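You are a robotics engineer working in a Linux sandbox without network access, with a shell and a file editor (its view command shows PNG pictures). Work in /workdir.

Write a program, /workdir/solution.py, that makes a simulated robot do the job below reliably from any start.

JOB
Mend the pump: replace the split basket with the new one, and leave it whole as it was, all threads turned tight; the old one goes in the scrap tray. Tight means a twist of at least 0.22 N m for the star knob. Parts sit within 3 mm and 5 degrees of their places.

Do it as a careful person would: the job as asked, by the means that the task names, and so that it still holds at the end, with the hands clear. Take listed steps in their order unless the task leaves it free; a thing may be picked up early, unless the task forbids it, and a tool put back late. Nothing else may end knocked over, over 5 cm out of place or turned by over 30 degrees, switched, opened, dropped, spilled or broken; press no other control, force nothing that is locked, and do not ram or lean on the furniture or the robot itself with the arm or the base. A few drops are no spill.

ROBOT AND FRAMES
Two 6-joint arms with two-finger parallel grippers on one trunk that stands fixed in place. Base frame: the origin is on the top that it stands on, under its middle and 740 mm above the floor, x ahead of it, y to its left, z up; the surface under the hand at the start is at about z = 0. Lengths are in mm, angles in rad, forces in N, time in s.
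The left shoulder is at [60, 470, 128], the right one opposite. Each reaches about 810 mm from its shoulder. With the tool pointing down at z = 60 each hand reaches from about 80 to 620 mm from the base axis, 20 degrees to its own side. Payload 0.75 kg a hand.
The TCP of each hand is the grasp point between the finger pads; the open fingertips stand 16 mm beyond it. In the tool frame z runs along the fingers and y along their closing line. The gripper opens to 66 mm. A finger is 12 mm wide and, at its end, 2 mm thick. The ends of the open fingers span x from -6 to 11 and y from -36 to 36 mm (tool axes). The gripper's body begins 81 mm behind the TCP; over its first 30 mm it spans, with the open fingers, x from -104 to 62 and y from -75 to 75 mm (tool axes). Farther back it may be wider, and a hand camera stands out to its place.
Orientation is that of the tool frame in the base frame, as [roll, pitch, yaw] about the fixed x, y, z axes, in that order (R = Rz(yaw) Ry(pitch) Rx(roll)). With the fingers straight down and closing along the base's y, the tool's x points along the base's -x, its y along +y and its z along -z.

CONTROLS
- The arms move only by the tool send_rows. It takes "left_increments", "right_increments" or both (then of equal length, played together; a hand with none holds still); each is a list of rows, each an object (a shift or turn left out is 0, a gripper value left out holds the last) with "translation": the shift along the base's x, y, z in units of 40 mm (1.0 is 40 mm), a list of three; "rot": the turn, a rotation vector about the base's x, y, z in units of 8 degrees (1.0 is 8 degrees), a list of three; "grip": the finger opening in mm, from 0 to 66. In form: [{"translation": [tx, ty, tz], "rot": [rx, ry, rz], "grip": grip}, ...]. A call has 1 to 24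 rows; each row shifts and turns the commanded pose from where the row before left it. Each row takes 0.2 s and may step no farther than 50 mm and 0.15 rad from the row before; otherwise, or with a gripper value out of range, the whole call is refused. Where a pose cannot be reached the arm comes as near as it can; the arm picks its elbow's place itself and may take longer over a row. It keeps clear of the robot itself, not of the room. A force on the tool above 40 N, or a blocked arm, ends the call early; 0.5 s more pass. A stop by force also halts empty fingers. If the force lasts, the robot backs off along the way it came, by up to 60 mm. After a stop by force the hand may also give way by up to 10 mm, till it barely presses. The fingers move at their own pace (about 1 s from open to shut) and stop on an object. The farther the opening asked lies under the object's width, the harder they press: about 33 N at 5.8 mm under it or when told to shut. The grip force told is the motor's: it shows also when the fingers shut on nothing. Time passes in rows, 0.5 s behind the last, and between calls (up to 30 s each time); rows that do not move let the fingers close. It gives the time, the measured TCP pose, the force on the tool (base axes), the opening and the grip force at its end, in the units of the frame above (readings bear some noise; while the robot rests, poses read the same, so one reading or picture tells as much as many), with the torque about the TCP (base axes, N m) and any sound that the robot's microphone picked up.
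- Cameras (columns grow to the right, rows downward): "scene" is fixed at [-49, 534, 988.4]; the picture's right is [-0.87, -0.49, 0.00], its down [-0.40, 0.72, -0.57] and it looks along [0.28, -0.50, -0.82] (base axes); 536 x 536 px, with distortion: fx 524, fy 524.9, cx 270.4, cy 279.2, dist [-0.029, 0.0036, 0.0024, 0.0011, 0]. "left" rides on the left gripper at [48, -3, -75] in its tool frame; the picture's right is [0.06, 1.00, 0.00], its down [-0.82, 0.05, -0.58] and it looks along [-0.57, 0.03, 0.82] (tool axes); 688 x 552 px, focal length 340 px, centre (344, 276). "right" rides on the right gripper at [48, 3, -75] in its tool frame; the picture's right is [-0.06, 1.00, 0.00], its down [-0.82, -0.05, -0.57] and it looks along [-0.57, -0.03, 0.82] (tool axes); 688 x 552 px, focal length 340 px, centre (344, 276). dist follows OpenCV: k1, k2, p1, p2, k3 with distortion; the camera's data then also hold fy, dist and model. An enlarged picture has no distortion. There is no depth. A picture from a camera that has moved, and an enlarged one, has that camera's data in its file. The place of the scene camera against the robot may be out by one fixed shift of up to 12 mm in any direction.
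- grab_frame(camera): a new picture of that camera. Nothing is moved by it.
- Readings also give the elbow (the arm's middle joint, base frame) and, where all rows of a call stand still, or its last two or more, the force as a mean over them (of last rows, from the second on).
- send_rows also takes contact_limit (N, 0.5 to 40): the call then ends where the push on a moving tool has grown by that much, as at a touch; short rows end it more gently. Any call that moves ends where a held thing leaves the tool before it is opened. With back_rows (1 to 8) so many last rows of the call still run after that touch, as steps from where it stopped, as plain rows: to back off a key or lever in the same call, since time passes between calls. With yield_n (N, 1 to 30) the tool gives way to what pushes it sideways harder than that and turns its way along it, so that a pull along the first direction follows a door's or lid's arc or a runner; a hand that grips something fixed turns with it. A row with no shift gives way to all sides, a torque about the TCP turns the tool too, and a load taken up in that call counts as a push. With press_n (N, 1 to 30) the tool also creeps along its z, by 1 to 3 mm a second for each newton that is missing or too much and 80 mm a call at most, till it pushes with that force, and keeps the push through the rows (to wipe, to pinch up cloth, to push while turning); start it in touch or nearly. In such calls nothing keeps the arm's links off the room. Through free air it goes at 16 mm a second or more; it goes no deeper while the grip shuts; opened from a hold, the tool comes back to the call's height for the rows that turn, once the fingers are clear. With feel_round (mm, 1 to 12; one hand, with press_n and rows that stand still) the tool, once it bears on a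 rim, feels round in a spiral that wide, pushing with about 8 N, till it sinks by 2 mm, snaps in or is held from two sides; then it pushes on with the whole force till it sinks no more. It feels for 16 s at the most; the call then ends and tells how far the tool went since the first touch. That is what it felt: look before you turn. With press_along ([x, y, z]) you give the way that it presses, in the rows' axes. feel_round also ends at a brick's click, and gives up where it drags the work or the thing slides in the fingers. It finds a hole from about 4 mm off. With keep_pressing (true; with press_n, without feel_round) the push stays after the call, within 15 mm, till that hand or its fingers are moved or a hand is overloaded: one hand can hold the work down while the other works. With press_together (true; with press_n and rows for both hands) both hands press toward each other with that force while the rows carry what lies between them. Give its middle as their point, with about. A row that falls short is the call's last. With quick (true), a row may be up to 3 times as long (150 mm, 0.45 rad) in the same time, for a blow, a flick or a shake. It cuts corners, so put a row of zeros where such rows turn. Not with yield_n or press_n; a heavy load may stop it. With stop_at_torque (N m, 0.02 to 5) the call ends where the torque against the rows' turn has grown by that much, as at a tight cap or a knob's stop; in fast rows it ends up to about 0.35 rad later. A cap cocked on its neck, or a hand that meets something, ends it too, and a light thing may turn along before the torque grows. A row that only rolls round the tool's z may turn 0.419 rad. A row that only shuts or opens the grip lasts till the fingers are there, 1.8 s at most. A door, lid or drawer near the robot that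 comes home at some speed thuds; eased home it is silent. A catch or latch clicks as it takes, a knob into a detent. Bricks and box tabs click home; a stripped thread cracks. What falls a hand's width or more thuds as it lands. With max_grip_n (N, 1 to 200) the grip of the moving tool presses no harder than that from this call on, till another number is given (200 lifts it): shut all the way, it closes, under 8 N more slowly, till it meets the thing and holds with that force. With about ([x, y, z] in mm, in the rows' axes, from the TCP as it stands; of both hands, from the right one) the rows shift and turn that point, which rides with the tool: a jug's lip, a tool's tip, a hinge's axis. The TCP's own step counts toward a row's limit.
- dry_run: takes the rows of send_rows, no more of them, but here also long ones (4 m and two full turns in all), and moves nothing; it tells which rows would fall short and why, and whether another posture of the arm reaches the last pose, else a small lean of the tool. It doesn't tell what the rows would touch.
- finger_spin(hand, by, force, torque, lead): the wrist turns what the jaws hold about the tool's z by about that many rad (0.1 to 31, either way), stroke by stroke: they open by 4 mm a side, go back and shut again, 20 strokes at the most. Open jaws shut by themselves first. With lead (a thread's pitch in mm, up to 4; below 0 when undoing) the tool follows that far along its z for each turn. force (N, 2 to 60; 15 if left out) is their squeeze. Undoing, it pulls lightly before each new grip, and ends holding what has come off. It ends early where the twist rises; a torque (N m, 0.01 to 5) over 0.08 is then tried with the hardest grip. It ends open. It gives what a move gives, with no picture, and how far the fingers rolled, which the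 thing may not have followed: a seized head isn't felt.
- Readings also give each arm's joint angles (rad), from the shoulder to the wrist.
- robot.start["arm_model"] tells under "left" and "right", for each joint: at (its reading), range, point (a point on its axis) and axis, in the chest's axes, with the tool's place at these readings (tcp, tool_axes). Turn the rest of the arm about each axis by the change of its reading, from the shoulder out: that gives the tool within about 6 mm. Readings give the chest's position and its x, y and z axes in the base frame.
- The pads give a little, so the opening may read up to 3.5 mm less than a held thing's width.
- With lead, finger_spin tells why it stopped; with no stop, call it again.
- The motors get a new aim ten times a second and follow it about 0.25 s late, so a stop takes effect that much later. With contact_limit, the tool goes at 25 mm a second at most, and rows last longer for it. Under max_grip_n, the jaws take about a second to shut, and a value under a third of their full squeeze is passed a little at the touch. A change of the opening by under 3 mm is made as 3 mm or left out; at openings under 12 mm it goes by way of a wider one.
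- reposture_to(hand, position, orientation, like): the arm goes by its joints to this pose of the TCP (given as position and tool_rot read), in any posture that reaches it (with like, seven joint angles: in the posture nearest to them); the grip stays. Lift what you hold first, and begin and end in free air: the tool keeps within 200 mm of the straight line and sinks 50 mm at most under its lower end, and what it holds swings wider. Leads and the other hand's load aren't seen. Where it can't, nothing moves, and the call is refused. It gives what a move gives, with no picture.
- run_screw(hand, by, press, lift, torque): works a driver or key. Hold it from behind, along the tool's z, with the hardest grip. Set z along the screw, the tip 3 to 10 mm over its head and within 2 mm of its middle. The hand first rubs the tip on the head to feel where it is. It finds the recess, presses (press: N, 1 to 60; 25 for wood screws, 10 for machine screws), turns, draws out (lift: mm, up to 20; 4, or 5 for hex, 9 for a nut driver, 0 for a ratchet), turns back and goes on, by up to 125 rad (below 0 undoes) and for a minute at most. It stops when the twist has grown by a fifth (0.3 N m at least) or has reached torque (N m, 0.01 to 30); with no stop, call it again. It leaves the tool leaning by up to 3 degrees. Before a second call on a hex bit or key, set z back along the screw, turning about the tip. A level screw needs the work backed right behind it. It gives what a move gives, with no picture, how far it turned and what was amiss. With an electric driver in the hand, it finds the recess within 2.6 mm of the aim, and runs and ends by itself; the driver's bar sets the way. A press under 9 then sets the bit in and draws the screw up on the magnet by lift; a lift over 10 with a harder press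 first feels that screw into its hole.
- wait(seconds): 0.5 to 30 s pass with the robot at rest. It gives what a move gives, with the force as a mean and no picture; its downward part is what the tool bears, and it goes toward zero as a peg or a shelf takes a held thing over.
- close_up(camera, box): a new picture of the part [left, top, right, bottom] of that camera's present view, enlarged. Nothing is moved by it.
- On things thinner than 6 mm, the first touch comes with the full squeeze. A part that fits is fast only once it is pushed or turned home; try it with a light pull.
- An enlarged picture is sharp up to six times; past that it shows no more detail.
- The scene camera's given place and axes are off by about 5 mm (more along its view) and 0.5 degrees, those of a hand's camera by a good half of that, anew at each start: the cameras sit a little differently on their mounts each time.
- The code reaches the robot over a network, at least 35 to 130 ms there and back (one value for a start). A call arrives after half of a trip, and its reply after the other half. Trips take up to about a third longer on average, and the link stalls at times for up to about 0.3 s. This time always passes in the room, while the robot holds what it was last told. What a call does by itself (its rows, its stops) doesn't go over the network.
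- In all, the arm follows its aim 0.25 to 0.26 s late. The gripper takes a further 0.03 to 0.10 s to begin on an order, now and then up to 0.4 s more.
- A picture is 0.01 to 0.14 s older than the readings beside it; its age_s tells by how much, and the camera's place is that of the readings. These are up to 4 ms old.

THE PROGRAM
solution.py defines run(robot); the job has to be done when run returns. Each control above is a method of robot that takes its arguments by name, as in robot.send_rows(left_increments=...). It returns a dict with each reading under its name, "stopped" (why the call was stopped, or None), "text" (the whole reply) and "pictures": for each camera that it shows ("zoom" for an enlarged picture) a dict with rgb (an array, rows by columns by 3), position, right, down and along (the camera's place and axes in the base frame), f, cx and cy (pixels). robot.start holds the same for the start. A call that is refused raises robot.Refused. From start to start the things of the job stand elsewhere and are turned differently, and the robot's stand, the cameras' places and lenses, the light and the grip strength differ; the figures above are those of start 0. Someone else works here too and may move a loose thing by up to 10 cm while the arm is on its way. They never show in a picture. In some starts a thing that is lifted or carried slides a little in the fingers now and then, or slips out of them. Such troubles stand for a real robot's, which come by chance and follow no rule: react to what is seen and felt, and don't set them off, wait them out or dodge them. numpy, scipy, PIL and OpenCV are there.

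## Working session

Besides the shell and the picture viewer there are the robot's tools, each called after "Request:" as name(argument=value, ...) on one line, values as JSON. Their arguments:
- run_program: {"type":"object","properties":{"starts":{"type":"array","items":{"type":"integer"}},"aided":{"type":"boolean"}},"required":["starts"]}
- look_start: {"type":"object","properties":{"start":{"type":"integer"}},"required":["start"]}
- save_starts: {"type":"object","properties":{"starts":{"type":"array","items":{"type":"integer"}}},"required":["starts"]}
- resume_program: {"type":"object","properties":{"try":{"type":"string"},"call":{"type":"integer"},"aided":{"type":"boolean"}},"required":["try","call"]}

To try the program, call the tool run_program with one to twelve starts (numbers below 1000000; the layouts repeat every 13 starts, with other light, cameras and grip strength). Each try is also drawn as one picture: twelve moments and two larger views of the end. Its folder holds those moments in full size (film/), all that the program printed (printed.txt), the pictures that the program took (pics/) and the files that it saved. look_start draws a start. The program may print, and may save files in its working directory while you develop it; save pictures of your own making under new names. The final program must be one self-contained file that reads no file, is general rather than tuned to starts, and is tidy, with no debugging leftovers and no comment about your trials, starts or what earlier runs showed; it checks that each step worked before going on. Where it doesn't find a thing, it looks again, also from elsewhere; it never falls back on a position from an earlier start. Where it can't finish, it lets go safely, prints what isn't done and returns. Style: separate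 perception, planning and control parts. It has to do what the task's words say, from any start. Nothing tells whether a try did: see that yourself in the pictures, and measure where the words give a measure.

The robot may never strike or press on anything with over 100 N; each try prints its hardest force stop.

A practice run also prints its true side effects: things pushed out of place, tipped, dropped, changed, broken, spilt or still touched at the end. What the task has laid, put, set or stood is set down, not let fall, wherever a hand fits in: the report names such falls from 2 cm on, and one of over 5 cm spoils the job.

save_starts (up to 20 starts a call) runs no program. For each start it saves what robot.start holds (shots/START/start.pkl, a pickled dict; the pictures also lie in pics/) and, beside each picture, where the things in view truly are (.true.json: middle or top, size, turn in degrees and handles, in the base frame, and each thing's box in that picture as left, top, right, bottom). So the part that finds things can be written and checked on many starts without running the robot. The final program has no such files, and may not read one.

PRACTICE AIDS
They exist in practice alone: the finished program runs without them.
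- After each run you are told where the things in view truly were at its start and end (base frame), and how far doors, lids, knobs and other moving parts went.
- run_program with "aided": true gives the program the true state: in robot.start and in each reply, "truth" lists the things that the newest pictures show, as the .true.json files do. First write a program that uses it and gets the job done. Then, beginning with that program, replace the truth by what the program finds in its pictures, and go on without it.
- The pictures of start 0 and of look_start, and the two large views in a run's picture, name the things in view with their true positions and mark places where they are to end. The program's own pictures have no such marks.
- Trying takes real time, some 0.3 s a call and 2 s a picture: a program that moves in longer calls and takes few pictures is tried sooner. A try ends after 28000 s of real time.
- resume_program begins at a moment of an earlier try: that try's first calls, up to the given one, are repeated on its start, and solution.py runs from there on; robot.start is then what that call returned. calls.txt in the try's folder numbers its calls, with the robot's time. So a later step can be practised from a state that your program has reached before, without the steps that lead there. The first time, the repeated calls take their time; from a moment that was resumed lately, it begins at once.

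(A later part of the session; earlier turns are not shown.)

View /tmp/m0.png

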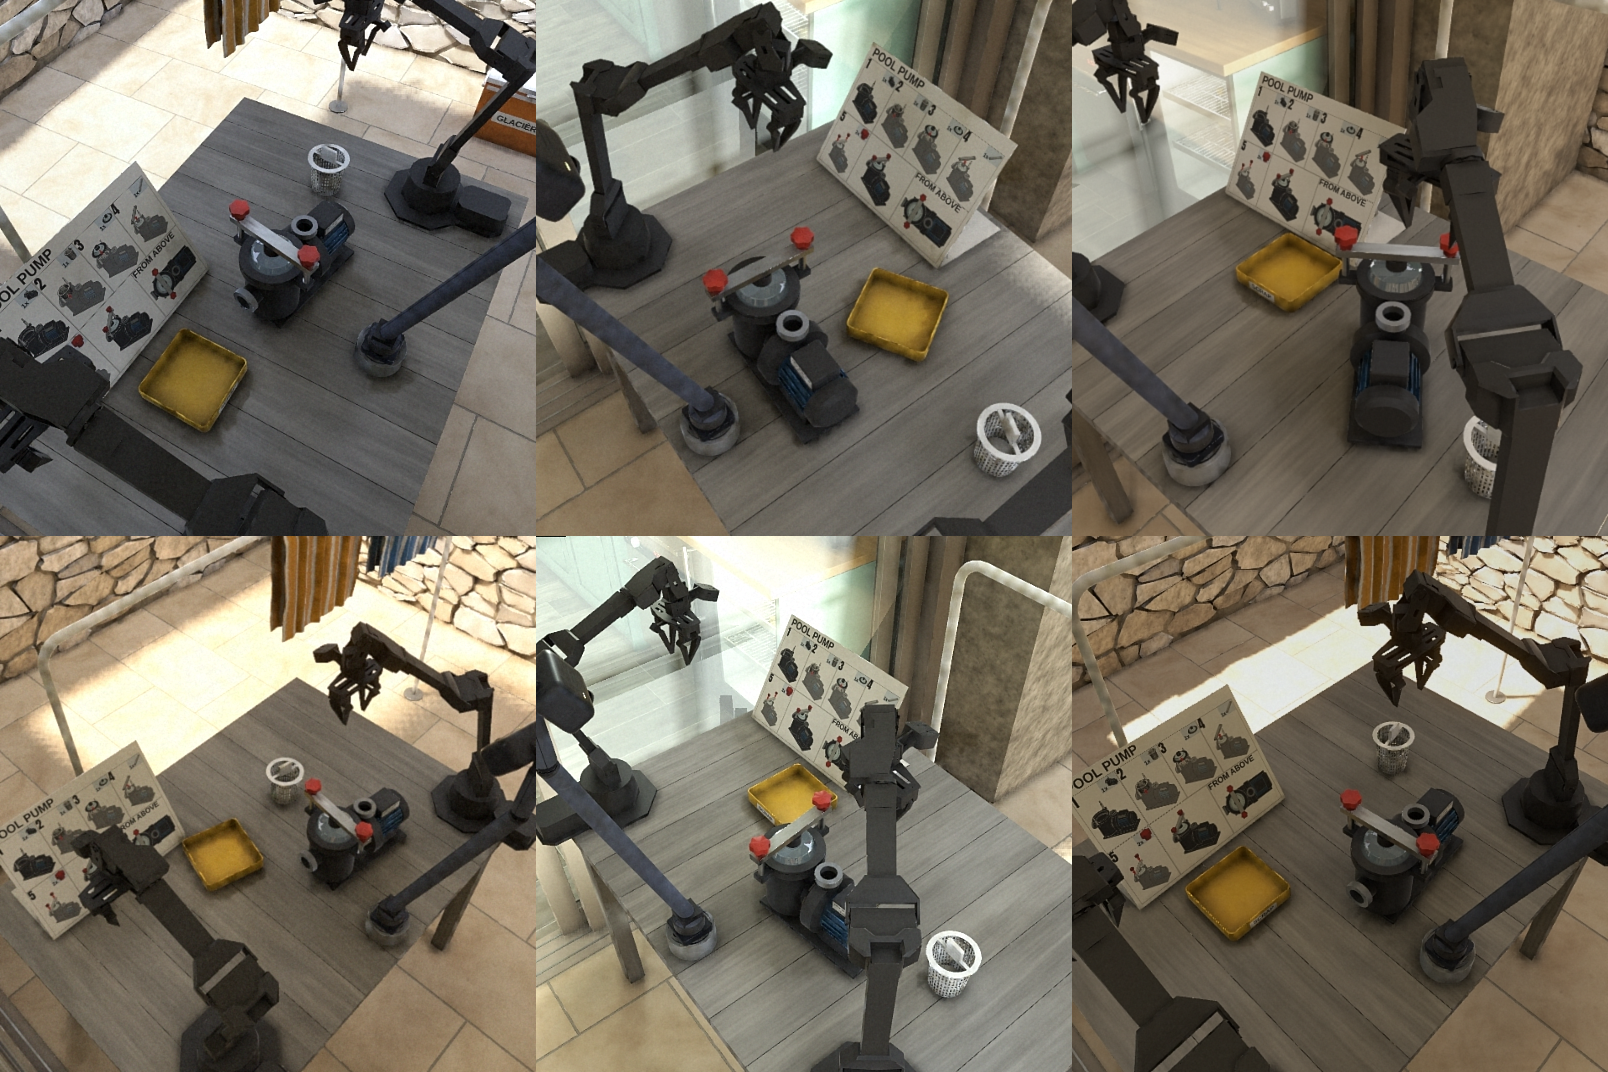

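View /tmp/m6.png

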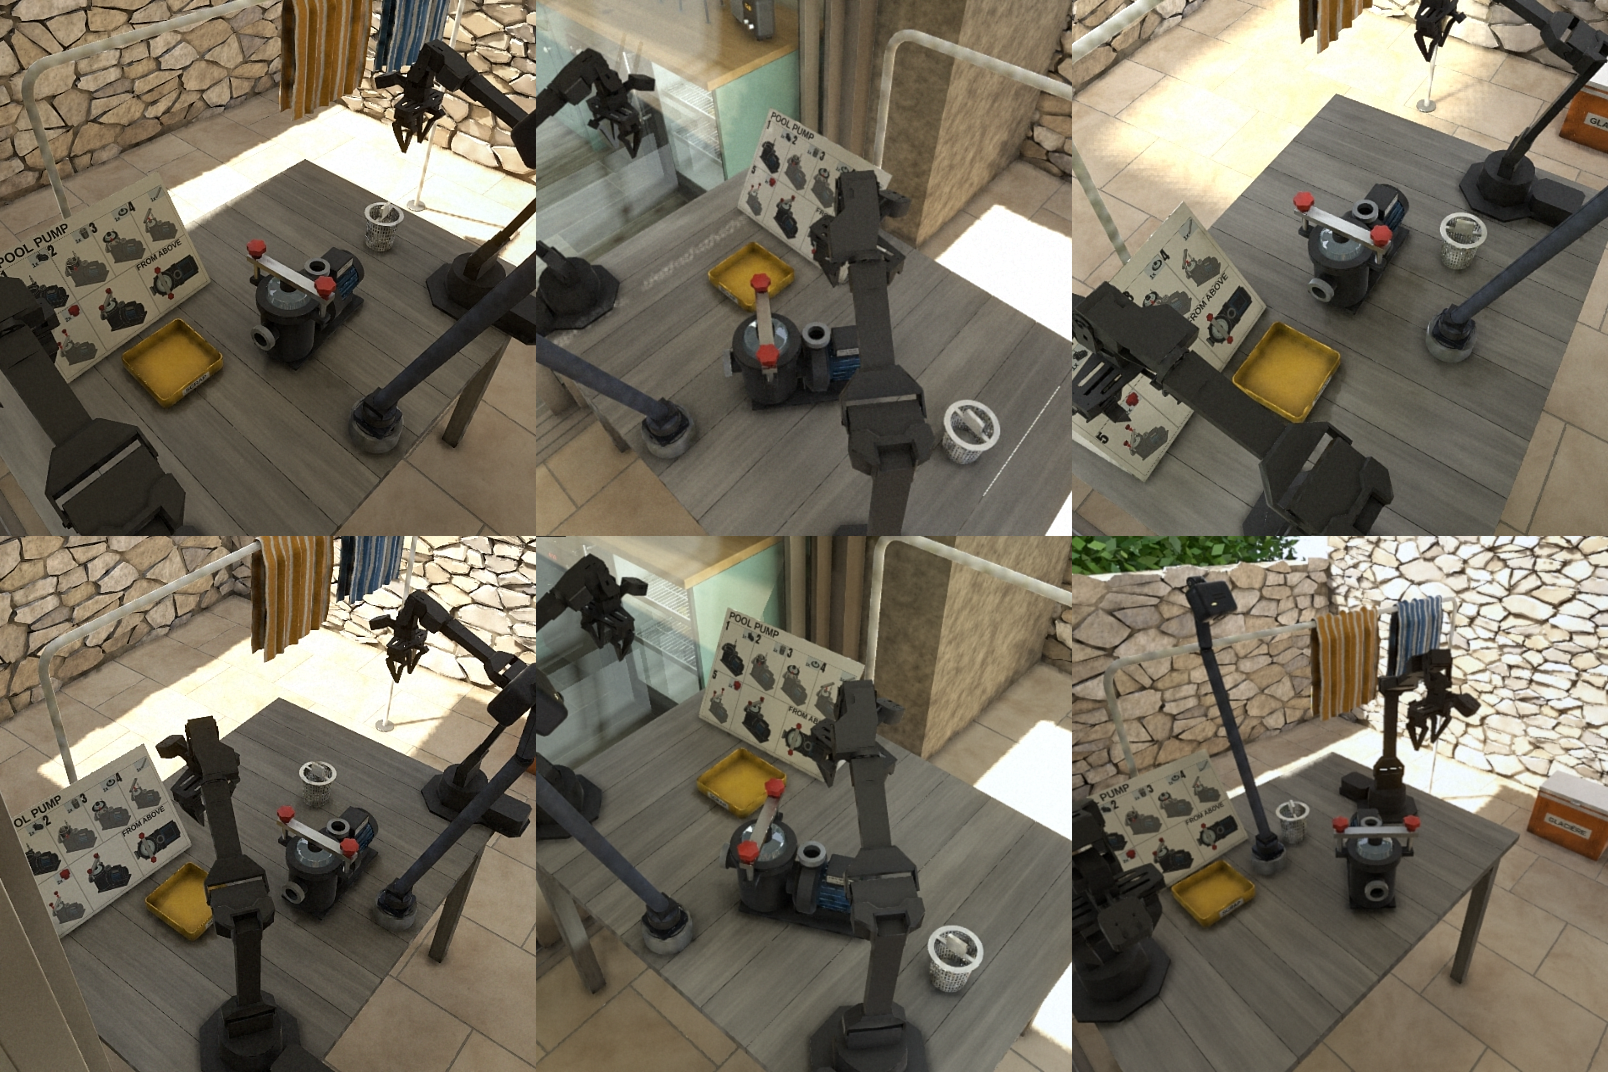

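View /tmp/m12.png

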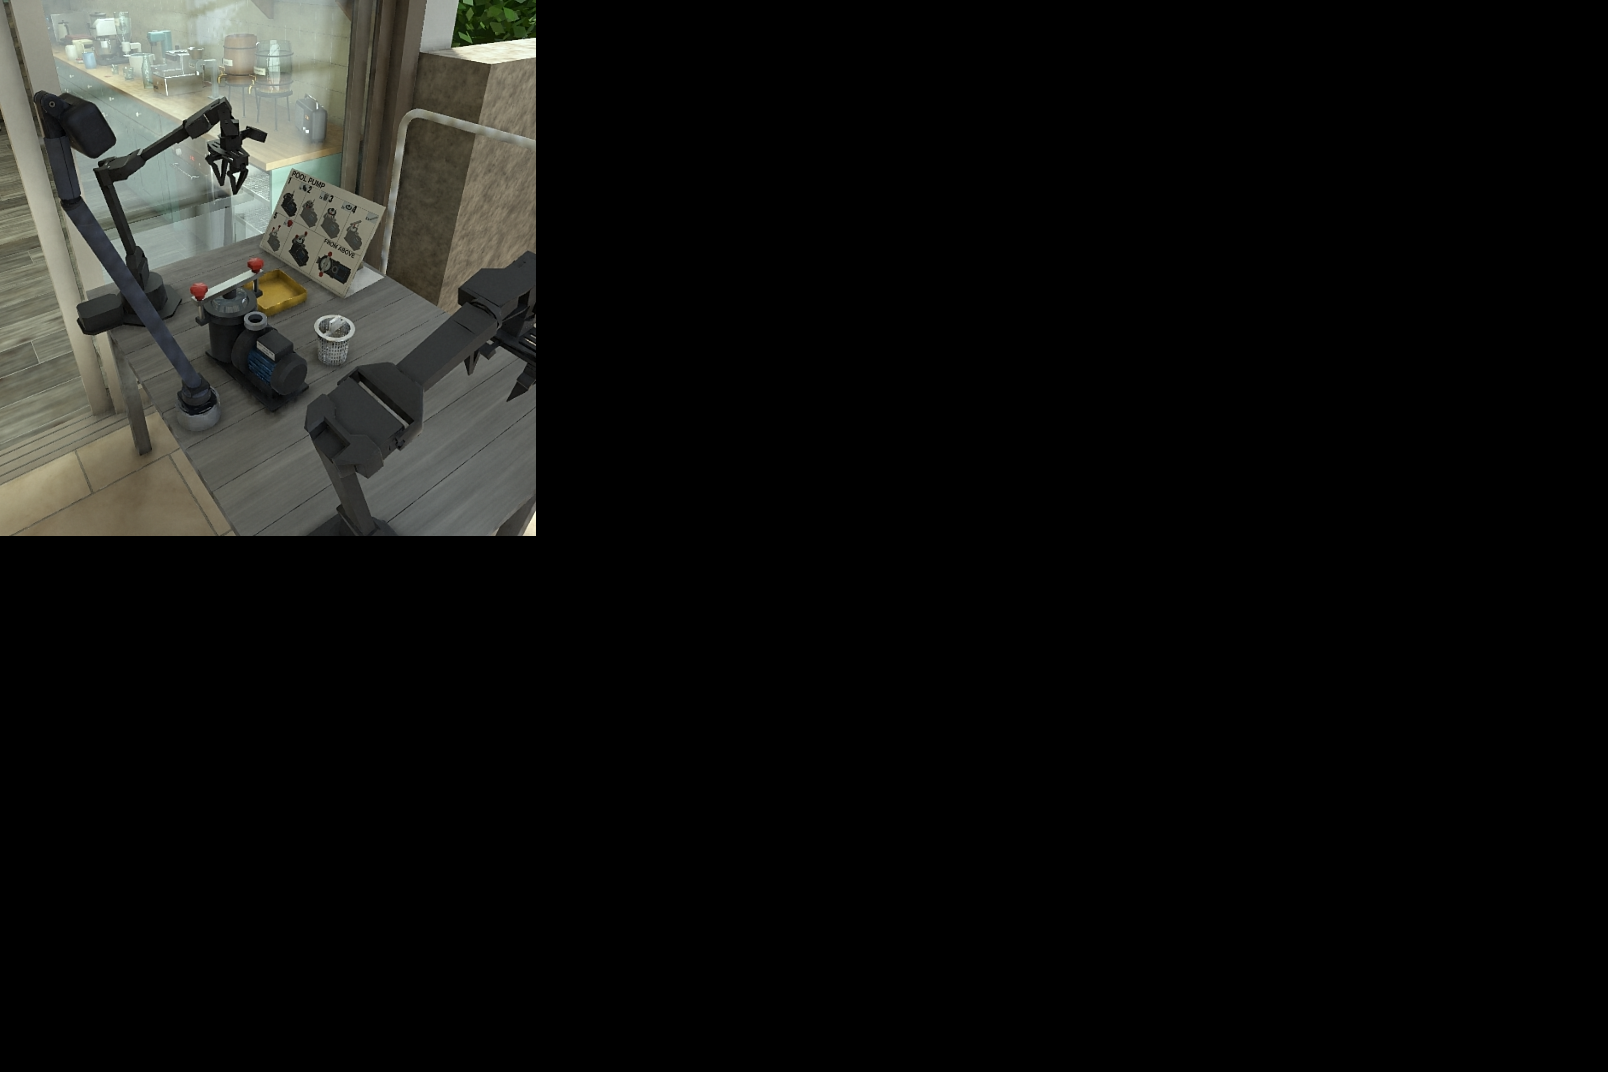

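```bash
cd /workdir; python3 -c "
import pickle
for s in range(13):
    d=pickle.load(open(f'shots/{s}/start.pkl','rb'))
    print(s,d['left_position'],d['right_position'],d['chest position'],d['left_joint angles'], d['pictures']['left']['f'], d['pictures']['right']['f'], d['pictures']['right']['rgb'].shape, d['arm_model']['left']['point'][0], d['arm_model']['right']['point'][0])
"
cat > solution.py <<'E'
import numpy as np
def proj(c,p):
    d=np.array(p,float)-c['position']
    z=d@c['along']
    return c['cx']+c['f']*(d@c['right'])/z, c['cy']+c['f']*(d@c['down'])/z, z
def run(robot):
    s=robot.start
    c=s['pictures']['scene']
    print(s.keys())
    print(s['truth'])
    T=s['truth']
    T=T['things'] if isinstance(T,dict) else T
    for t in T:
        if t['name'] in('strainer lid','new basket','pool pump'):
            u,v,z=proj(c,t['centre'])
            h={'strainer lid':125,'new basket':90,'pool pump':220}[t['name']]*c['f']/z
            r=robot.close_up(camera='scene',box=[int(u-h),int(v-h),int(u+h),int(v+h)])
            print(r['text'],{k:(v if k!='rgb' else v.shape) for k,v in r['pictures']['zoom'].items()})
    for b in ([280,30,400,150],[360,70,490,200],[280,120,400,240],[340,150,460,270]):
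        r=robot.close_up(camera='scene',box=b)
E
```

```text
0 [300.5, 470.4, 326.0] [300.3, -469.8, 326.0] [0.1, -0.2, 127.8] [-0.002, -0.337, 0.0, 1.585, 0.0, 1.901, -0.002] 339.7 339.7 (552, 688, 3) [60.0, 470.0, -48.0] [60.0, -470.0, -48.0]
1 [280.9, 217.0, 378.6] [300.6, -470.1, 326.3] [-0.0, 0.1, 127.8] [0.853, 0.072, 0.0, 0.955, 0.0, 2.124, 0.852] 339.7 339.7 (552, 688, 3) [60.0, 470.0, -48.0] [60.0, -470.0, -48.0]
2 [299.9, 470.2, 326.0] [293.5, -199.2, 377.7] [0.0, -0.0, 127.9] [0.002, -0.337, 0.0, 1.585, -0.003, 1.901, -0.003] 339.7 339.7 (552, 688, 3) [60.0, 470.0, -48.0] [60.0, -470.0, -48.0]
3 [300.4, 469.8, 326.2] [302.7, -185.1, 377.7] [-0.1, -0.2, 128.1] [0.002, -0.337, 0.0, 1.585, -0.002, 1.901, 0.002] 339.7 339.7 (552, 688, 3) [60.0, 470.0, -48.0] [60.0, -470.0, -48.0]
4 [300.1, 470.3, 325.8] [279.5, -218.7, 378.2] [0.1, -0.1, 128.0] [-0.003, -0.337, 0.0, 1.585, 0.002, 1.901, -0.002] 339.7 339.7 (552, 688, 3) [60.0, 470.0, -48.0] [60.0, -470.0, -48.0]
5 [300.0, 470.4, 326.1] [294.5, -196.4, 378.6] [0.0, 0.2, 127.8] [-0.002, -0.337, 0.0, 1.587, 0.0, 1.901, -0.003] 339.7 339.7 (552, 688, 3) [60.0, 470.0, -48.0] [60.0, -470.0, -48.0]
6 [300.1, 470.1, 326.0] [300.6, -469.9, 325.9] [0.0, 0.1, 128.3] [0.002, -0.337, 0.0, 1.585, -0.002, 1.901, 0.002] 339.7 339.7 (552, 688, 3) [60.0, 470.0, -48.0] [60.0, -470.0, -48.0]
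7 [300.3, 470.3, 326.3] [288.8, -204.9, 378.4] [-0.1, -0.1, 128.1] [0.0, -0.337, 0.0, 1.585, 0.0, 1.899, -0.002] 339.7 339.7 (552, 688, 3) [60.0, 470.0, -48.0] [60.0, -470.0, -48.0]
8 [300.3, 469.8, 325.7] [300.6, -469.9, 326.4] [0.1, 0.1, 127.8] [0.002, -0.335, 0.0, 1.587, 0.0, 1.901, 0.003] 339.7 339.7 (552, 688, 3) [60.0, 470.0, -48.0] [60.0, -470.0, -48.0]
9 [309.0, 282.3, 378.6] [300.6, -470.3, 326.2] [-0.1, -0.2, 128.0] [0.646, -0.021, 0.0, 1.073, 0.0, 2.098, 0.646] 339.7 339.7 (552, 688, 3) [60.0, 470.0, -48.0] [60.0, -470.0, -48.0]
10 [300.0, 469.9, 326.0] [265.2, -235.3, 378.0] [0.1, -0.0, 127.8] [0.003, -0.337, 0.0, 1.585, -0.002, 1.901, 0.002] 339.7 339.7 (552, 688, 3) [60.0, 470.0, -48.0] [60.0, -470.0, -48.0]
11 [289.0, 303.6, 378.9] [300.4, -470.2, 326.6] [-0.0, -0.0, 127.9] [0.63, -0.124, 0.0, 1.187, 0.0, 2.086, 0.628] 339.7 339.7 (552, 688, 3) [60.0, 470.0, -48.0] [60.0, -470.0, -48.0]
12 [294.5, 333.2, 379.2] [300.7, -470.3, 326.7] [-0.1, 0.2, 128.1] [0.529, -0.162, 0.0, 1.229, 0.0, 2.082, 0.527] 339.7 339.7 (552, 688, 3) [60.0, 470.0, -48.0] [60.0, -470.0, -48.0]
```

Request:
run_program(starts=[1], aided=true)

```text
start 1: the program ran to its end; ended at 1 s after 7 calls; force stops 0; side effects: none; picture: runs/002_start1/film.png
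truly, at the start (base frame, mm): pool pump middle [179.0, 27.0, 117.0], turned -92.0 degrees; new basket middle [367.0, -331.0, 64.0], turned -114.0 degrees; strainer lid middle [183.0, 100.0, 184.0], turned -92.0 degrees; clamp bar middle [183.0, 100.0, 216.0], turned -2.0 degrees; star knob middle [99.0, 103.0, 237.0], turned -92.0 degrees; star knob middle [266.0, 96.0, 237.0], turned -92.0 degrees; split basket middle [183.0, 100.0, 117.0], turned -92.0 degrees; scrap tray top [420.0, -12.0, 4.0], turned 120.0 degrees
truly, at the end (base frame, mm): pool pump middle [179.0, 27.0, 117.0], turned -92.0 degrees; new basket middle [367.0, -331.0, 64.0], turned -114.0 degrees; strainer lid middle [183.0, 100.0, 184.0], turned -92.0 degrees; clamp bar middle [183.0, 100.0, 216.0], turned -2.0 degrees; star knob middle [99.0, 103.0, 237.0], turned -92.0 degrees; star knob middle [266.0, 96.0, 237.0], turned -92.0 degrees; split basket middle [183.0, 100.0, 117.0], turned -92.0 degrees; scrap tray top [420.0, -12.0, 4.0], turned 120.0 degrees
dict_keys(['stopped', 'text', 't', 'left_position', 'left_tool_rot', 'left_force', 'left_torque', 'left_gripper_width', 'left_finger_force', 'left_joint angles', 'left_elbow', 'right_position', 'right_tool_rot', 'right_force', 'right_torque', 'right_gripper_width', 'right_finger_force', 'right_joint angles', 'right_elbow', 'chest position', 'chest axes', 'truth', 'pictures', 'arm_model'])
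[{'name': 'pool pump', 'centre': [179.0, 27.0, 117.0], 'size': [324.0, 192.0, 233.0], 'yaw': -92.0, 'tilt': 0, 'foot_top_z': [0.0, 233.0]}, {'name': 'new basket', 'centre': [367.0, -331.0, 64.0], 'size': [102.0, 102.0, 127.0], 'yaw': -114.0, 'tilt': 0, 'foot_top_z': [0.0, 127.0]}, {'name': 'strainer lid', 'centre': [183.0, 100.0, 184.0], 'size': [132.0, 132.0, 51.0], 'yaw': -92.0, 'tilt': 0, 'foot_top_z': [158.0, 209.0]}, {'name': 'clamp bar', 'centre': [183.0, 100.0, 216.0], 'size': [200.0, 26.0, 14.0], 'yaw': -2.0, 'tilt': 0, 'foot_top_z': [209.0, 223.0]}, {'name': 'star knob', 'centre': [99.0, 103.0, 237.0], 'size': [40.0, 40.0, 29.0], 'yaw': -92.0, 'tilt': 0, 'foot_top_z': [223.0, 252.0]}, {'name': 'star knob', 'centre': [266.0, 96.0, 237.0], 'size': [40.0, 40.0, 29.0], 'yaw': -92.0, 'tilt': 0, 'foot_top_z': [223.0, 252.0]}, {'name': 'split basket', 'centre': [183.0, 100.0, 117.0], 'size': [102.0, 102.0, 127.0], 'yaw': -92.0, 'tilt': 0, 'foot_top_z': [53.0, 180.0]}, {'name': 'scrap tray', 'top': [420.0, -12.0, 4.0], 'size': [154.0, 154.0], 'yaw': 120.0}]
2.09 times; it has an f, cx and cy of its own {'position': array([-181.6, -522.9, 1091.4]), 'right': array([ 0.8044, -0.5941,  0.    ]), 'down': array([-0.4658, -0.6307, -0.6207]), 'along': array([ 0.3688,  0.4993, -0.784 ]), 'f': 1424.1, 'cx': 314.0, 'cy': 159.7, 'age_s': 0.05, 'rgb': (536, 536, 3)}
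4.79 times; it has an f, cx and cy of its own {'position': array([-181.6, -522.9, 1091.4]), 'right': array([ 0.8044, -0.5941,  0.    ]), 'down': array([-0.4658, -0.6307, -0.6207]), 'along': array([ 0.3688,  0.4993, -0.784 ]), 'f': 3261.9, 'cx': -698.3, 'cy': -500.1, 'age_s': 0.033, 'rgb': (536, 536, 3)}
3.62 times; it has an f, cx and cy of its own {'position': array([-181.6, -522.9, 1091.4]), 'right': array([ 0.8044, -0.5941,  0.    ]), 'down': array([-0.4658, -0.6307, -0.6207]), 'along': array([ 0.3688,  0.4993, -0.784 ]), 'f': 2465.5, 'cx': 434.5, 'cy': 268.9, 'age_s': 0.025, 'rgb': (536, 536, 3)}
```

```bash
cd /workdir; ls -R runs/002_start1; cat runs/002_start1/calls.txt; cat > /tmp/mont.py <<'E'
import sys
from PIL import Image
def mont(files,out,cols=3,scale=1.0):
    ims=[Image.open(f).convert('RGB') for f in files]
    ims=[i.resize((int(i.width*scale),int(i.height*scale)),Image.LANCZOS) for i in ims]
    w=max(i.width for i in ims);h=max(i.height for i in ims)
    rows=(len(ims)+cols-1)//cols
    W=Image.new('RGB',(w*min(cols,len(ims)),h*rows))
    for j,i in enumerate(ims): W.paste(i,((j%cols)*w,(j//cols)*h))
    W.save(out)
if __name__=='__main__':
    mont(sys.argv[4:],sys.argv[1],int(sys.argv[2]),float(sys.argv[3]))
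E
mkdir -p tools; cp /tmp/mont.py tools/; python3 tools/mont.py /tmp/a.png 3 1 $(ls runs/002_start1/pics/*zoom*.png | head -3); python3 tools/mont.py /tmp/b.png 2 1 $(ls runs/002_start1/pics/*zoom*.png | tail -4)
```

```text
runs/002_start1:
calls.txt
film
film.png
pics
printed.txt
solution.py

runs/002_start1/film:
00_0s.png
01_0s.png
02_0s.png
03_0s.png
04_0s.png
05_0s.png
06_1s.png
07_1s.png
08_1s.png
09_1s.png
10_1s.png
11_1s.png

runs/002_start1/pics:
000_left.json
000_left.png
000_right.json
000_right.png
000_scene.json
000_scene.png
001_zoom.json
001_zoom.png
002_zoom.json
002_zoom.png
003_zoom.json
003_zoom.png
004_zoom.json
004_zoom.png
005_zoom.json
005_zoom.png
006_zoom.json
006_zoom.png
007_zoom.json
007_zoom.png
1 0.1 s close_up
2 0.3 s close_up
3 0.4 s close_up
4 0.6 s close_up
5 0.8 s close_up
6 0.9 s close_up
7 1.0 s close_up
```

View /tmp/a.png

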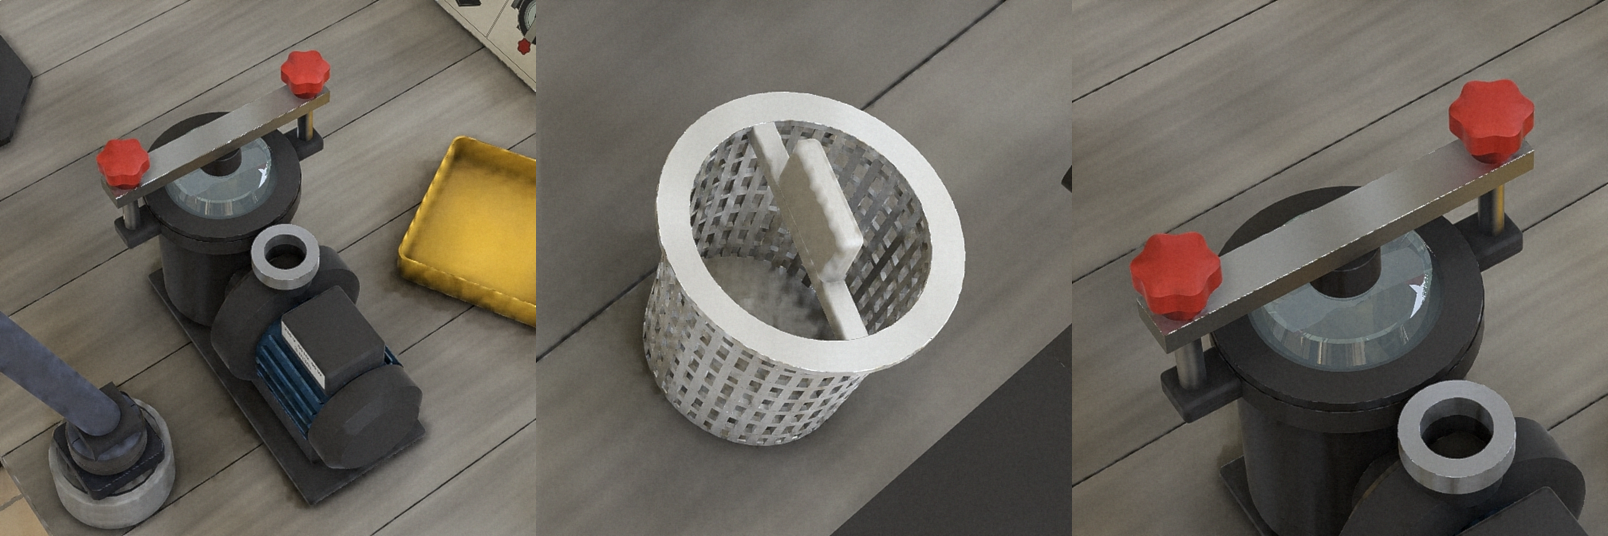

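View /tmp/b.png

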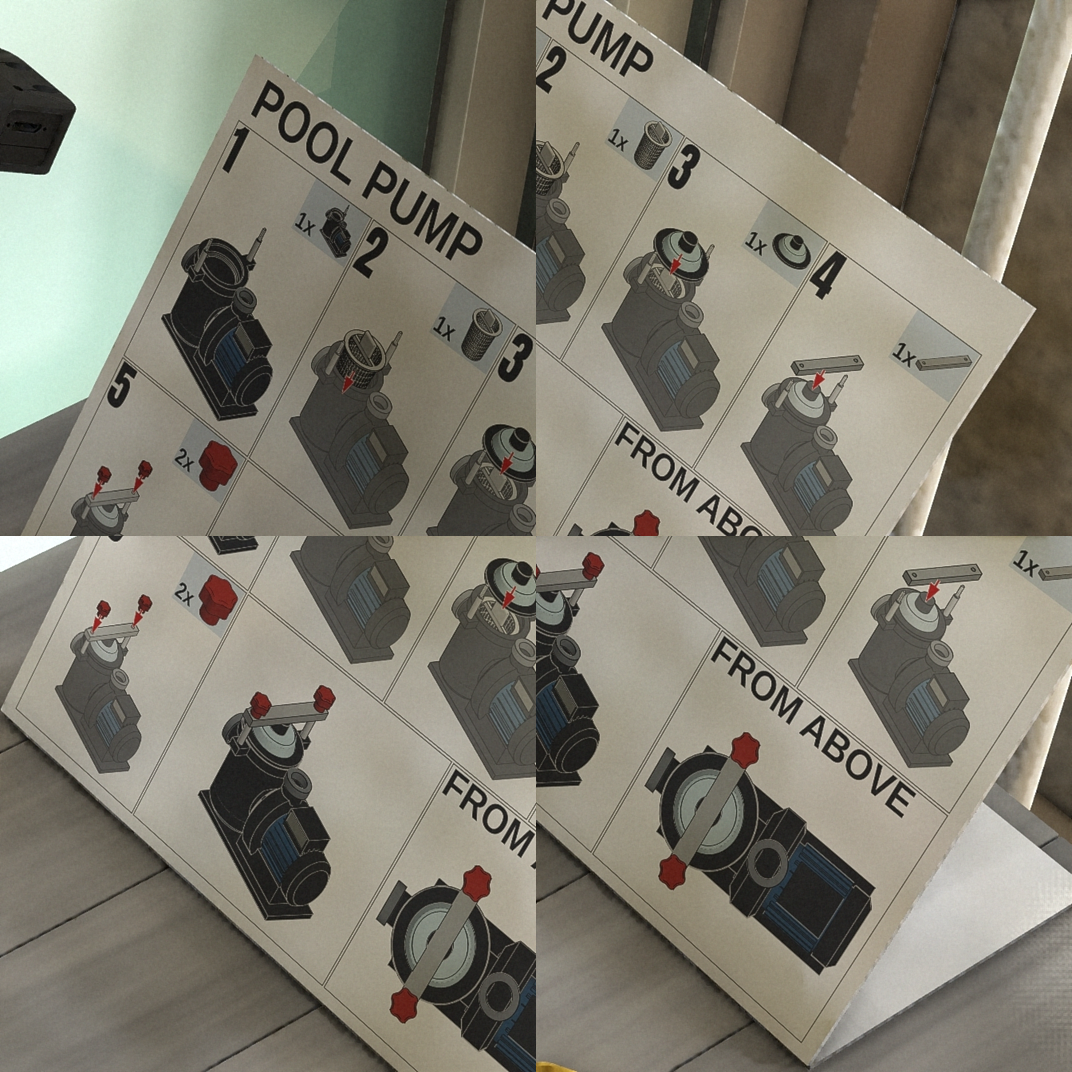

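Request:
save_starts(starts=[13,14,15,21,24,26,34,47])

```text
shots/13: start.pkl, pics/000_scene.true.json, pics/000_right.true.json, pics/000_left.true.json
shots/14: start.pkl, pics/000_scene.true.json, pics/000_right.true.json, pics/000_left.true.json
shots/15: start.pkl, pics/000_scene.true.json, pics/000_right.true.json, pics/000_left.true.json
shots/21: start.pkl, pics/000_scene.true.json, pics/000_right.true.json, pics/000_left.true.json
shots/24: start.pkl, pics/000_scene.true.json, pics/000_right.true.json, pics/000_left.true.json
shots/26: start.pkl, pics/000_scene.true.json, pics/000_right.true.json, pics/000_left.true.json
shots/34: start.pkl, pics/000_scene.true.json, pics/000_right.true.json, pics/000_left.true.json
shots/47: start.pkl, pics/000_scene.true.json, pics/000_right.true.json, pics/000_left.true.json
```

```bash
cd /workdir; python3 -c "
import json,pickle,numpy as np
from scipy.spatial.transform import Rotation as Ro
for s in [0,13,26,1,14,2,15,8,21,34,47,11,24]:
    t=json.load(open(f'shots/{s}/pics/000_scene.true.json'))
    c=json.load(open(f'shots/{s}/pics/000_scene.json'))
    print('START',s,c['position'],c['f'],[(x['name'][:5],x.get('centre',x.get('top'))[:2],x.get('yaw')) for x in t['things'] if x['name'] in ('strainer lid','new basket') or 'top' in x])
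for s in range(13):
    d=pickle.load(open(f'shots/{s}/start.pkl','rb'))
    for h in('left','right'):
        R=Ro.from_euler('xyz',d[h+'_tool_rot']).as_matrix(); p=np.array(d[h+'_position']); c=d['pictures'][h]
        print(s,h,np.round(R.T@(c['position']-p),1),np.round(R.T@c['along'],3),np.round(R.T@c['right'],3),end=' | ')
    print()
"
python3 tools/mont.py /tmp/a.png 4 0.55 shots/{0,1,2,3,4,5,6,7,8,9,10,11}/pics/000_right.png
```

```text
START 0 [-49.0, 534.0, 988.4] 524.0 [('new b', [305.0, -381.0], -6.0), ('strai', [255.0, -8.0], -102.0), ('scrap', [300.0, 235.0], -90.0)]
START 13 [-372.0, 782.4, 1111.4] 711.1 [('new b', [305.0, -381.0], -6.0), ('strai', [255.0, -8.0], -102.0), ('scrap', [300.0, 235.0], -90.0)]
START 26 [-366.0, 762.0, 1133.5] 711.1 [('new b', [305.0, -381.0], -6.0), ('strai', [255.0, -8.0], -102.0), ('scrap', [300.0, 235.0], -90.0)]
START 1 [-181.6, -522.9, 1091.4] 680.7 [('new b', [367.0, -331.0], -114.0), ('strai', [183.0, 100.0], -92.0), ('scrap', [420.0, -12.0], 120.0)]
START 14 [-94.5, 611.4, 1009.5] 457.7 [('new b', [367.0, -331.0], -114.0), ('strai', [183.0, 100.0], -92.0), ('scrap', [420.0, -12.0], 120.0)]
START 2 [-261.2, -526.1, 849.2] 618.5 [('new b', [264.0, -365.0], 88.0), ('strai', [388.0, -84.0], -146.0), ('scrap', [400.0, 185.0], -90.0)]
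START 15 [-152.1, -395.3, 1067.1] 617.3 [('new b', [263.0, -365.0], 88.0), ('strai', [388.0, -84.0], -146.0), ('scrap', [400.0, 185.0], -90.0)]
START 8 [-84.4, 591.8, 1037.1] 555.4 [('new b', [76.0, -212.0], 17.0), ('strai', [261.0, 3.0], -90.0), ('scrap', [250.0, 235.0], -90.0)]
START 21 [-421.5, -613.8, 799.5] 550.3 [('new b', [76.0, -212.0], 17.0), ('strai', [261.0, 3.0], -90.0), ('scrap', [250.0, 235.0], -90.0)]
START 34 [-228.5, -750.7, 794.6] 548.5 [('new b', [76.0, -212.0], 17.0), ('strai', [261.0, 3.0], -90.0), ('scrap', [250.0, 235.0], -90.0)]
START 47 [-302.9, -958.0, 1091.0] 711.1 [('new b', [76.0, -212.0], 17.0), ('strai', [261.0, 3.0], -90.0), ('scrap', [250.0, 235.0], -90.0)]
START 11 [794.6, -554.5, 822.8] 424.9 [('new b', [-44.0, 135.0], -27.0), ('strai', [302.0, 102.0], 135.0), ('scrap', [0.0, -185.0], 90.0)]
START 24 [616.9, -549.9, 958.3] 416.1 [('new b', [-44.0, 135.0], -27.0), ('strai', [302.0, 102.0], 135.0), ('scrap', [0.0, -185.0], 90.0)]
0 left [ 47.3  -4.  -75.8] [-0.574  0.034  0.818] [0.06  0.998 0.001] | 0 right [ 46.5   1.8 -74.6] [-0.574 -0.034  0.818] [-0.058  0.998  0.001] | 
1 left [ 47.6  -2.3 -75.7] [-0.574  0.034  0.818] [0.06  0.998 0.001] | 1 right [ 48.3   3.5 -74.9] [-0.574 -0.036  0.818] [-0.06   0.998  0.001] | 
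2 left [ 47.3  -1.4 -75.8] [-0.574  0.033  0.819] [0.059 0.998 0.002] | 2 right [ 48.4   4.  -74.5] [-0.574 -0.035  0.818] [-0.06   0.998  0.001] | 
3 left [ 48.6  -2.  -75.5] [-0.575  0.035  0.817] [0.061 0.998 0.   ] | 3 right [ 49.    2.9 -74.6] [-0.574 -0.035  0.818] [-0.06   0.998  0.001] | 
4 left [ 48.5  -2.5 -76. ] [-0.574  0.033  0.818] [0.06  0.998 0.002] | 4 right [ 48.7   2.6 -74.6] [-0.574 -0.036  0.818] [-0.06   0.998  0.002] | 
5 left [ 48.4  -3.1 -75.8] [-0.574  0.034  0.818] [ 0.06   0.998 -0.   ] | 5 right [ 48.2   2.  -74.9] [-0.574 -0.036  0.818] [-0.061  0.998  0.001] | 
6 left [ 47.7  -2.  -75.8] [-0.573  0.037  0.819] [ 0.059  0.998 -0.003] | 6 right [ 48.8   3.2 -74.8] [-0.575 -0.033  0.818] [-0.06   0.998 -0.002] | 
7 left [ 48.5  -2.6 -75.7] [-0.574  0.033  0.818] [0.06  0.998 0.003] | 7 right [ 47.9   2.4 -74. ] [-0.575 -0.036  0.818] [-0.06   0.998  0.002] | 
8 left [ 47.2  -2.3 -75.6] [-0.576  0.037  0.817] [ 0.06   0.998 -0.002] | 8 right [ 47.8   3.8 -75. ] [-0.574 -0.034  0.818] [-0.06   0.998 -0.001] | 
9 left [ 46.7  -2.  -75.8] [-0.573  0.034  0.819] [0.062 0.998 0.001] | 9 right [ 47.4   4.2 -74.7] [-0.574 -0.035  0.818] [-0.059  0.998  0.001] | 
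10 left [ 47.6  -4.3 -75.7] [-0.574  0.034  0.818] [ 0.059  0.998 -0.   ] | 10 right [ 46.6   1.2 -74.1] [-0.573 -0.035  0.819] [-0.06   0.998  0.   ] | 
11 left [ 47.3  -1.6 -75.9] [-0.574  0.035  0.818] [0.061 0.998 0.   ] | 11 right [ 48.3   4.4 -74.8] [-0.574 -0.034  0.818] [-0.059  0.998  0.   ] | 
12 left [ 48.   -2.2 -75.6] [-0.573  0.037  0.818] [ 0.061  0.998 -0.003] | 12 right [ 48.8   3.1 -74.6] [-0.574 -0.033  0.818] [-0.059  0.998 -0.001] | 
```

View /tmp/a.png

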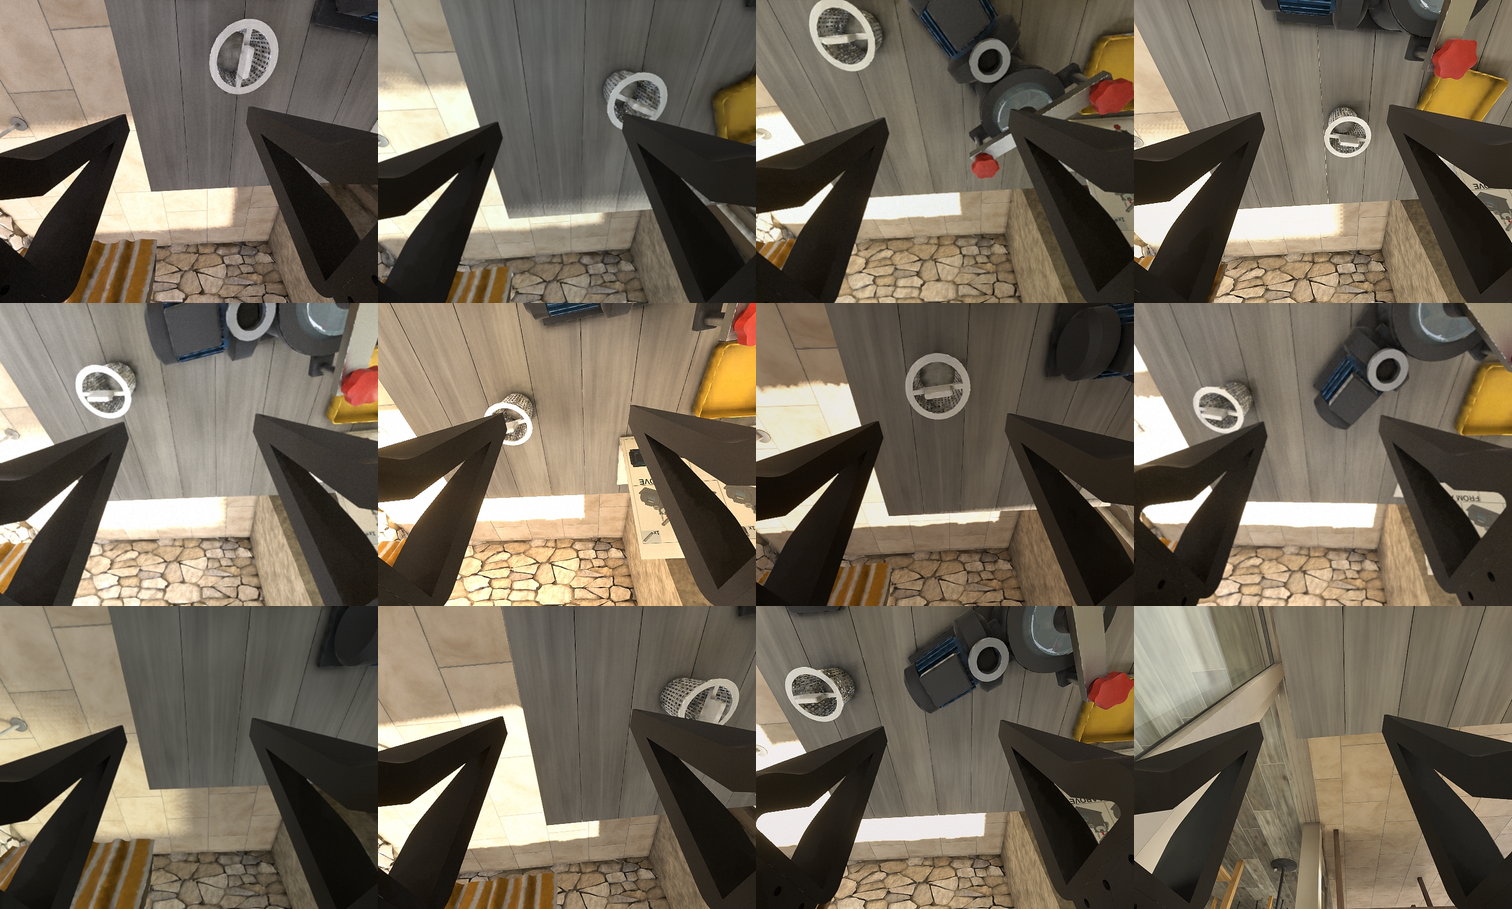

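```bash
mkdir -p /workdir/dev && cd /workdir && cat > dev/xlib.py <<'E'
import numpy as np, pickle, math
from scipy.spatial.transform import Rotation as Ro
np.set_printoptions(precision=2,suppress=True,linewidth=200)
def rv(v): return Ro.from_rotvec(v).as_matrix()
def logR(R): return Ro.from_matrix(R).as_rotvec()
def Rz(a): return rv([0,0,a])
DOWN=np.diag([-1.,1,-1])
LOG=[]
class X:
    def __init__(s,robot,side):
        s.r=robot;s.side=side;s.last=robot.start;s.cp,s.cR=s.pose();s.grip=66
    def pose(s): return np.array(s.last[s.side+'_position'],float),Ro.from_euler('xyz',s.last[s.side+'_tool_rot']).as_matrix()
    def call(s,name,**k):
        r=getattr(s.r,name)(**k)
        if s.side+'_position' in r: s.last=r
        LOG.append((name,k,{a:(b if a!='pictures' else {c:{x:y for x,y in p.items() if x!='rgb'} for c,p in b.items()}) for a,b in r.items()},s.cp.copy(),s.cR.copy()))
        return r
    def show(s,tag=''):
        p,R=s.pose();l=s.last;h=s.side
        print(len(LOG),tag,'t',l['t'],'p',p,'err',p-s.cp,'rerr',np.degrees(logR(R@s.cR.T)),'F',l[h+'_force'],'T',l[h+'_torque'],'w',l[h+'_gripper_width'],l[h+'_finger_force'],'stop',l['stopped'])
    def move(s,p=None,R=None,grip=None,step=30,rstep=0.12,hold=1,**k):
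        p=s.cp if p is None else np.array(p,float);R=s.cR if R is None else R
        d=p-s.cp;w=logR(R@s.cR.T)
        n=max(1,int(math.ceil(max(np.linalg.norm(d)/step,np.linalg.norm(w)/rstep))))
        rows=[{'translation':list(d/n/40),'rot':list(np.degrees(w)/n/8)} for _ in range(n)]+[{} for _ in range(hold)]
        rows=[dict(r) if r else {'translation':[0,0,0]} for r in rows]
        if grip is not None: rows[0]['grip']=grip;s.grip=grip
        s.cp,s.cR=p,R
        for i in range(0,len(rows),24):
            r=s.call('send_rows',**{s.side+'_increments':rows[i:i+24]},**k)
            if r['stopped']: break
        return r
    def pic(s,cam=None): return s.call('grab_frame',camera=cam or s.side)
    def zoom(s,c,P,half,cam=None):
        u,v,z=proj(c,P);h=half*c['f']/z
        H,W=c['rgb'].shape[:2]
        return s.call('close_up',camera=cam or s.side,box=[max(0,int(u-h)),max(0,int(v-h)),min(W,int(u+h)),min(H,int(v+h))])
def proj(c,p):
    d=np.array(p,float)-c['position']
    z=d@c['along']
    return c['cx']+c['f']*(d@c['right'])/z, c['cy']+c['f']*(d@c['down'])/z, z
def thing(r,name): return [t for t in r['truth'] if t['name']==name]
def save(): pickle.dump(LOG,open('log.pkl','wb'))
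E
cat > dev/e1.py <<'E'
def run(robot):
    a=X(robot,'left')
    lid=np.array(thing(robot.start,'strainer lid')[0]['centre'])
    a.show('start')
    for i in range(2):
        r=a.move();a.show('zero')
    print(r['text'],r['pictures'].keys())
    a.move([lid[0],lid[1],360]);a.show('above')
    a.move();a.show('zero')
    a.pic()
    for dx in (1,1,1,1,1,1,-1,-1,-1,-1,-1,-1,-1,-1):
        a.move(a.cp+[dx,0,0]);a.show('dx')
    for dx in (1,1,1,1,-1,-1,-1,-1,-1,-1):
        a.move(a.cp+[0,0,2*dx]);a.show('dz')
    for yaw in (-150,-90,-30,0,60):
        R=Rz(np.radians(yaw))@DOWN
        a.move(np.r_[lid[:2],330]+R@[20,0,0],R);a.show('yaw');print(a.last['left_joint angles'])
        a.pic()
    save()
E
cat dev/xlib.py dev/e1.py > solution.py
```

```text
(no output)
```

Request:
run_program(starts=[1], aided=true)

```text
start 1: the program ran to its end; ended at 47 s after 39 calls; force stops 0; side effects: none; picture: runs/004_start1/film.png
truly, at the start (base frame, mm): pool pump middle [179.0, 27.0, 117.0], turned -92.0 degrees; new basket middle [367.0, -331.0, 64.0], turned -114.0 degrees; strainer lid middle [183.0, 100.0, 184.0], turned -92.0 degrees; clamp bar middle [183.0, 100.0, 216.0], turned -2.0 degrees; star knob middle [99.0, 103.0, 237.0], turned -92.0 degrees; star knob middle [266.0, 96.0, 237.0], turned -92.0 degrees; split basket middle [183.0, 100.0, 117.0], turned -92.0 degrees; scrap tray top [420.0, -12.0, 4.0], turned 120.0 degrees
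truly, at the end (base frame, mm): pool pump middle [179.0, 27.0, 117.0], turned -92.0 degrees; new basket middle [367.0, -331.0, 64.0], turned -114.0 degrees; strainer lid middle [183.0, 100.0, 184.0], turned -92.0 degrees; clamp bar middle [183.0, 100.0, 216.0], turned -2.0 degrees; star knob middle [99.0, 103.0, 237.0], turned -92.0 degrees; star knob middle [266.0, 96.0, 237.0], turned -92.0 degrees; split basket middle [183.0, 100.0, 117.0], turned -92.0 degrees; scrap tray top [420.0, -12.0, 4.0], turned 120.0 degrees; scrap tray middle [420.0, -12.0, 18.0], turned 120.0 degrees
r [ 1.4 -0.6 -2.8] rerr [ 0.4  -0.17 -0.  ] F [0.4, -3.9, 4.8] T [0.13, 0.01, 0.01] w 66.1 0.0 stop None
20 dz t 21.1 p [180.3 100.  358.9] err [-0.7  0.  -3.1] rerr [ 0.34 -0.29 -0.  ] F [-1.3, 3.9, -4.1] T [-0.12, -0.07, 0.0] w 66.1 0.1 stop None
21 dz t 22.2 p [179.9 101.3 363.3] err [-1.1  1.3 -0.7] rerr [ 0.06 -0.4  -0.  ] F [-2.0, 5.4, -6.2] T [-0.13, -0.09, -0.01] w 66.1 0.1 stop None
22 dz t 23.2 p [180.  101.3 366.6] err [-1.   1.3  0.6] rerr [-0.17 -0.4   0.01] F [-2.4, 6.8, -6.0] T [-0.15, -0.08, 0.0] w 66.1 0.0 stop None
23 dz t 24.3 p [180.2 100.6 368.8] err [-0.8  0.6  0.8] rerr [-0.17 -0.4   0.01] F [-2.1, 4.4, -3.2] T [-0.1, -0.02, 0.06] w 66.1 0.1 stop None
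24 dz t 25.3 p [180.4  99.9 366.3] err [-0.6 -0.1  0.3] rerr [-0.   -0.29  0.01] F [0.9, -2.6, 2.8] T [0.09, 0.01, 0.04] w 66.1 0.0 stop None
25 dz t 26.4 p [181.1  98.3 361.8] err [ 0.1 -1.7 -2.2] rerr [ 0.34 -0.29  0.06] F [2.0, -3.5, 4.2] T [0.12, 0.01, 0.03] w 66.1 0.0 stop None
26 dz t 27.4 p [181.5  96.8 355.7] err [ 0.5 -3.2 -6.3] rerr [1.03 0.   0.06] F [1.3, -5.3, 4.9] T [0.16, 0.01, 0.02] w 66.1 0.1 stop None
27 dz t 28.5 p [181.8  95.3 352.6] err [ 0.8 -4.7 -7.4] rerr [ 1.15 -0.    0.  ] F [0.5, -6.6, 4.7] T [0.12, 0.0, 0.02] w 66.1 0.1 stop None
28 dz t 29.6 p [182.3  94.4 347.8] err [  1.3  -5.6 -10.2] rerr [1.49 0.11 0.06] F [2.4, -8.7, 6.1] T [0.15, 0.01, -0.04] w 66.1 0.1 stop None
29 dz t 30.7 p [182.3  94.3 346.6] err [ 1.3 -5.7 -9.4] rerr [1.49 0.11 0.06] F [2.0, -7.1, 5.8] T [0.16, 0.05, -0.01] w 66.1 0.1 stop None
30 yaw t 35.9 p [201.1 106.1 320.3] err [ 0.78 -3.9  -9.7 ] rerr [2.3  1.59 0.07] F [2.4, -6.5, 4.6] T [0.09, 0.02, 0.03] w 66.1 0.0 stop None
[1.196, 0.211, 0.0, 0.981, 0.01, 1.997, -1.417]
32 yaw t 38.8 p [185.  118.2 321.4] err [ 2.  -1.8 -8.6] rerr [ 1.72  1.41 -0.2 ] F [2.8, -5.0, 3.8] T [0.12, 0.09, -0.04] w 66.1 0.0 stop None
[1.222, 0.134, 0.0, 1.086, 0.014, 1.96, -0.347]
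34 yaw t 41.6 p [165.8 109.8 322.9] err [ 0.12 -0.2  -7.1 ] rerr [ 1.16  0.45 -0.35] F [-0.7, 0.8, -3.2] T [0.05, 0.03, -0.03] w 66.1 0.2 stop None
[1.285, 0.133, 0.0, 1.079, 0.002, 1.953, 0.756]
36 yaw t 43.9 p [162.7 102.6 331.1] err [-0.3  2.6  1.1] rerr [ 0.02 -0.34  0.09] F [-1.4, 4.2, -3.5] T [-0.11, -0.01, -0.06] w 66.1 0.1 stop None
[1.3, 0.152, 0.0, 1.025, -0.005, 1.963, 1.3]
38 yaw t 46.7 p [172.3  86.1 330.8] err [-0.7   3.42  0.8 ] rerr [ 0.69 -0.64 -0.44] F [-1.2, 5.9, -4.5] T [-0.04, -0.05, -0.03] w 66.1 0.1 stop None
[1.293, 0.239, 0.0, 0.902, -0.016, 2.009, 2.327]
```

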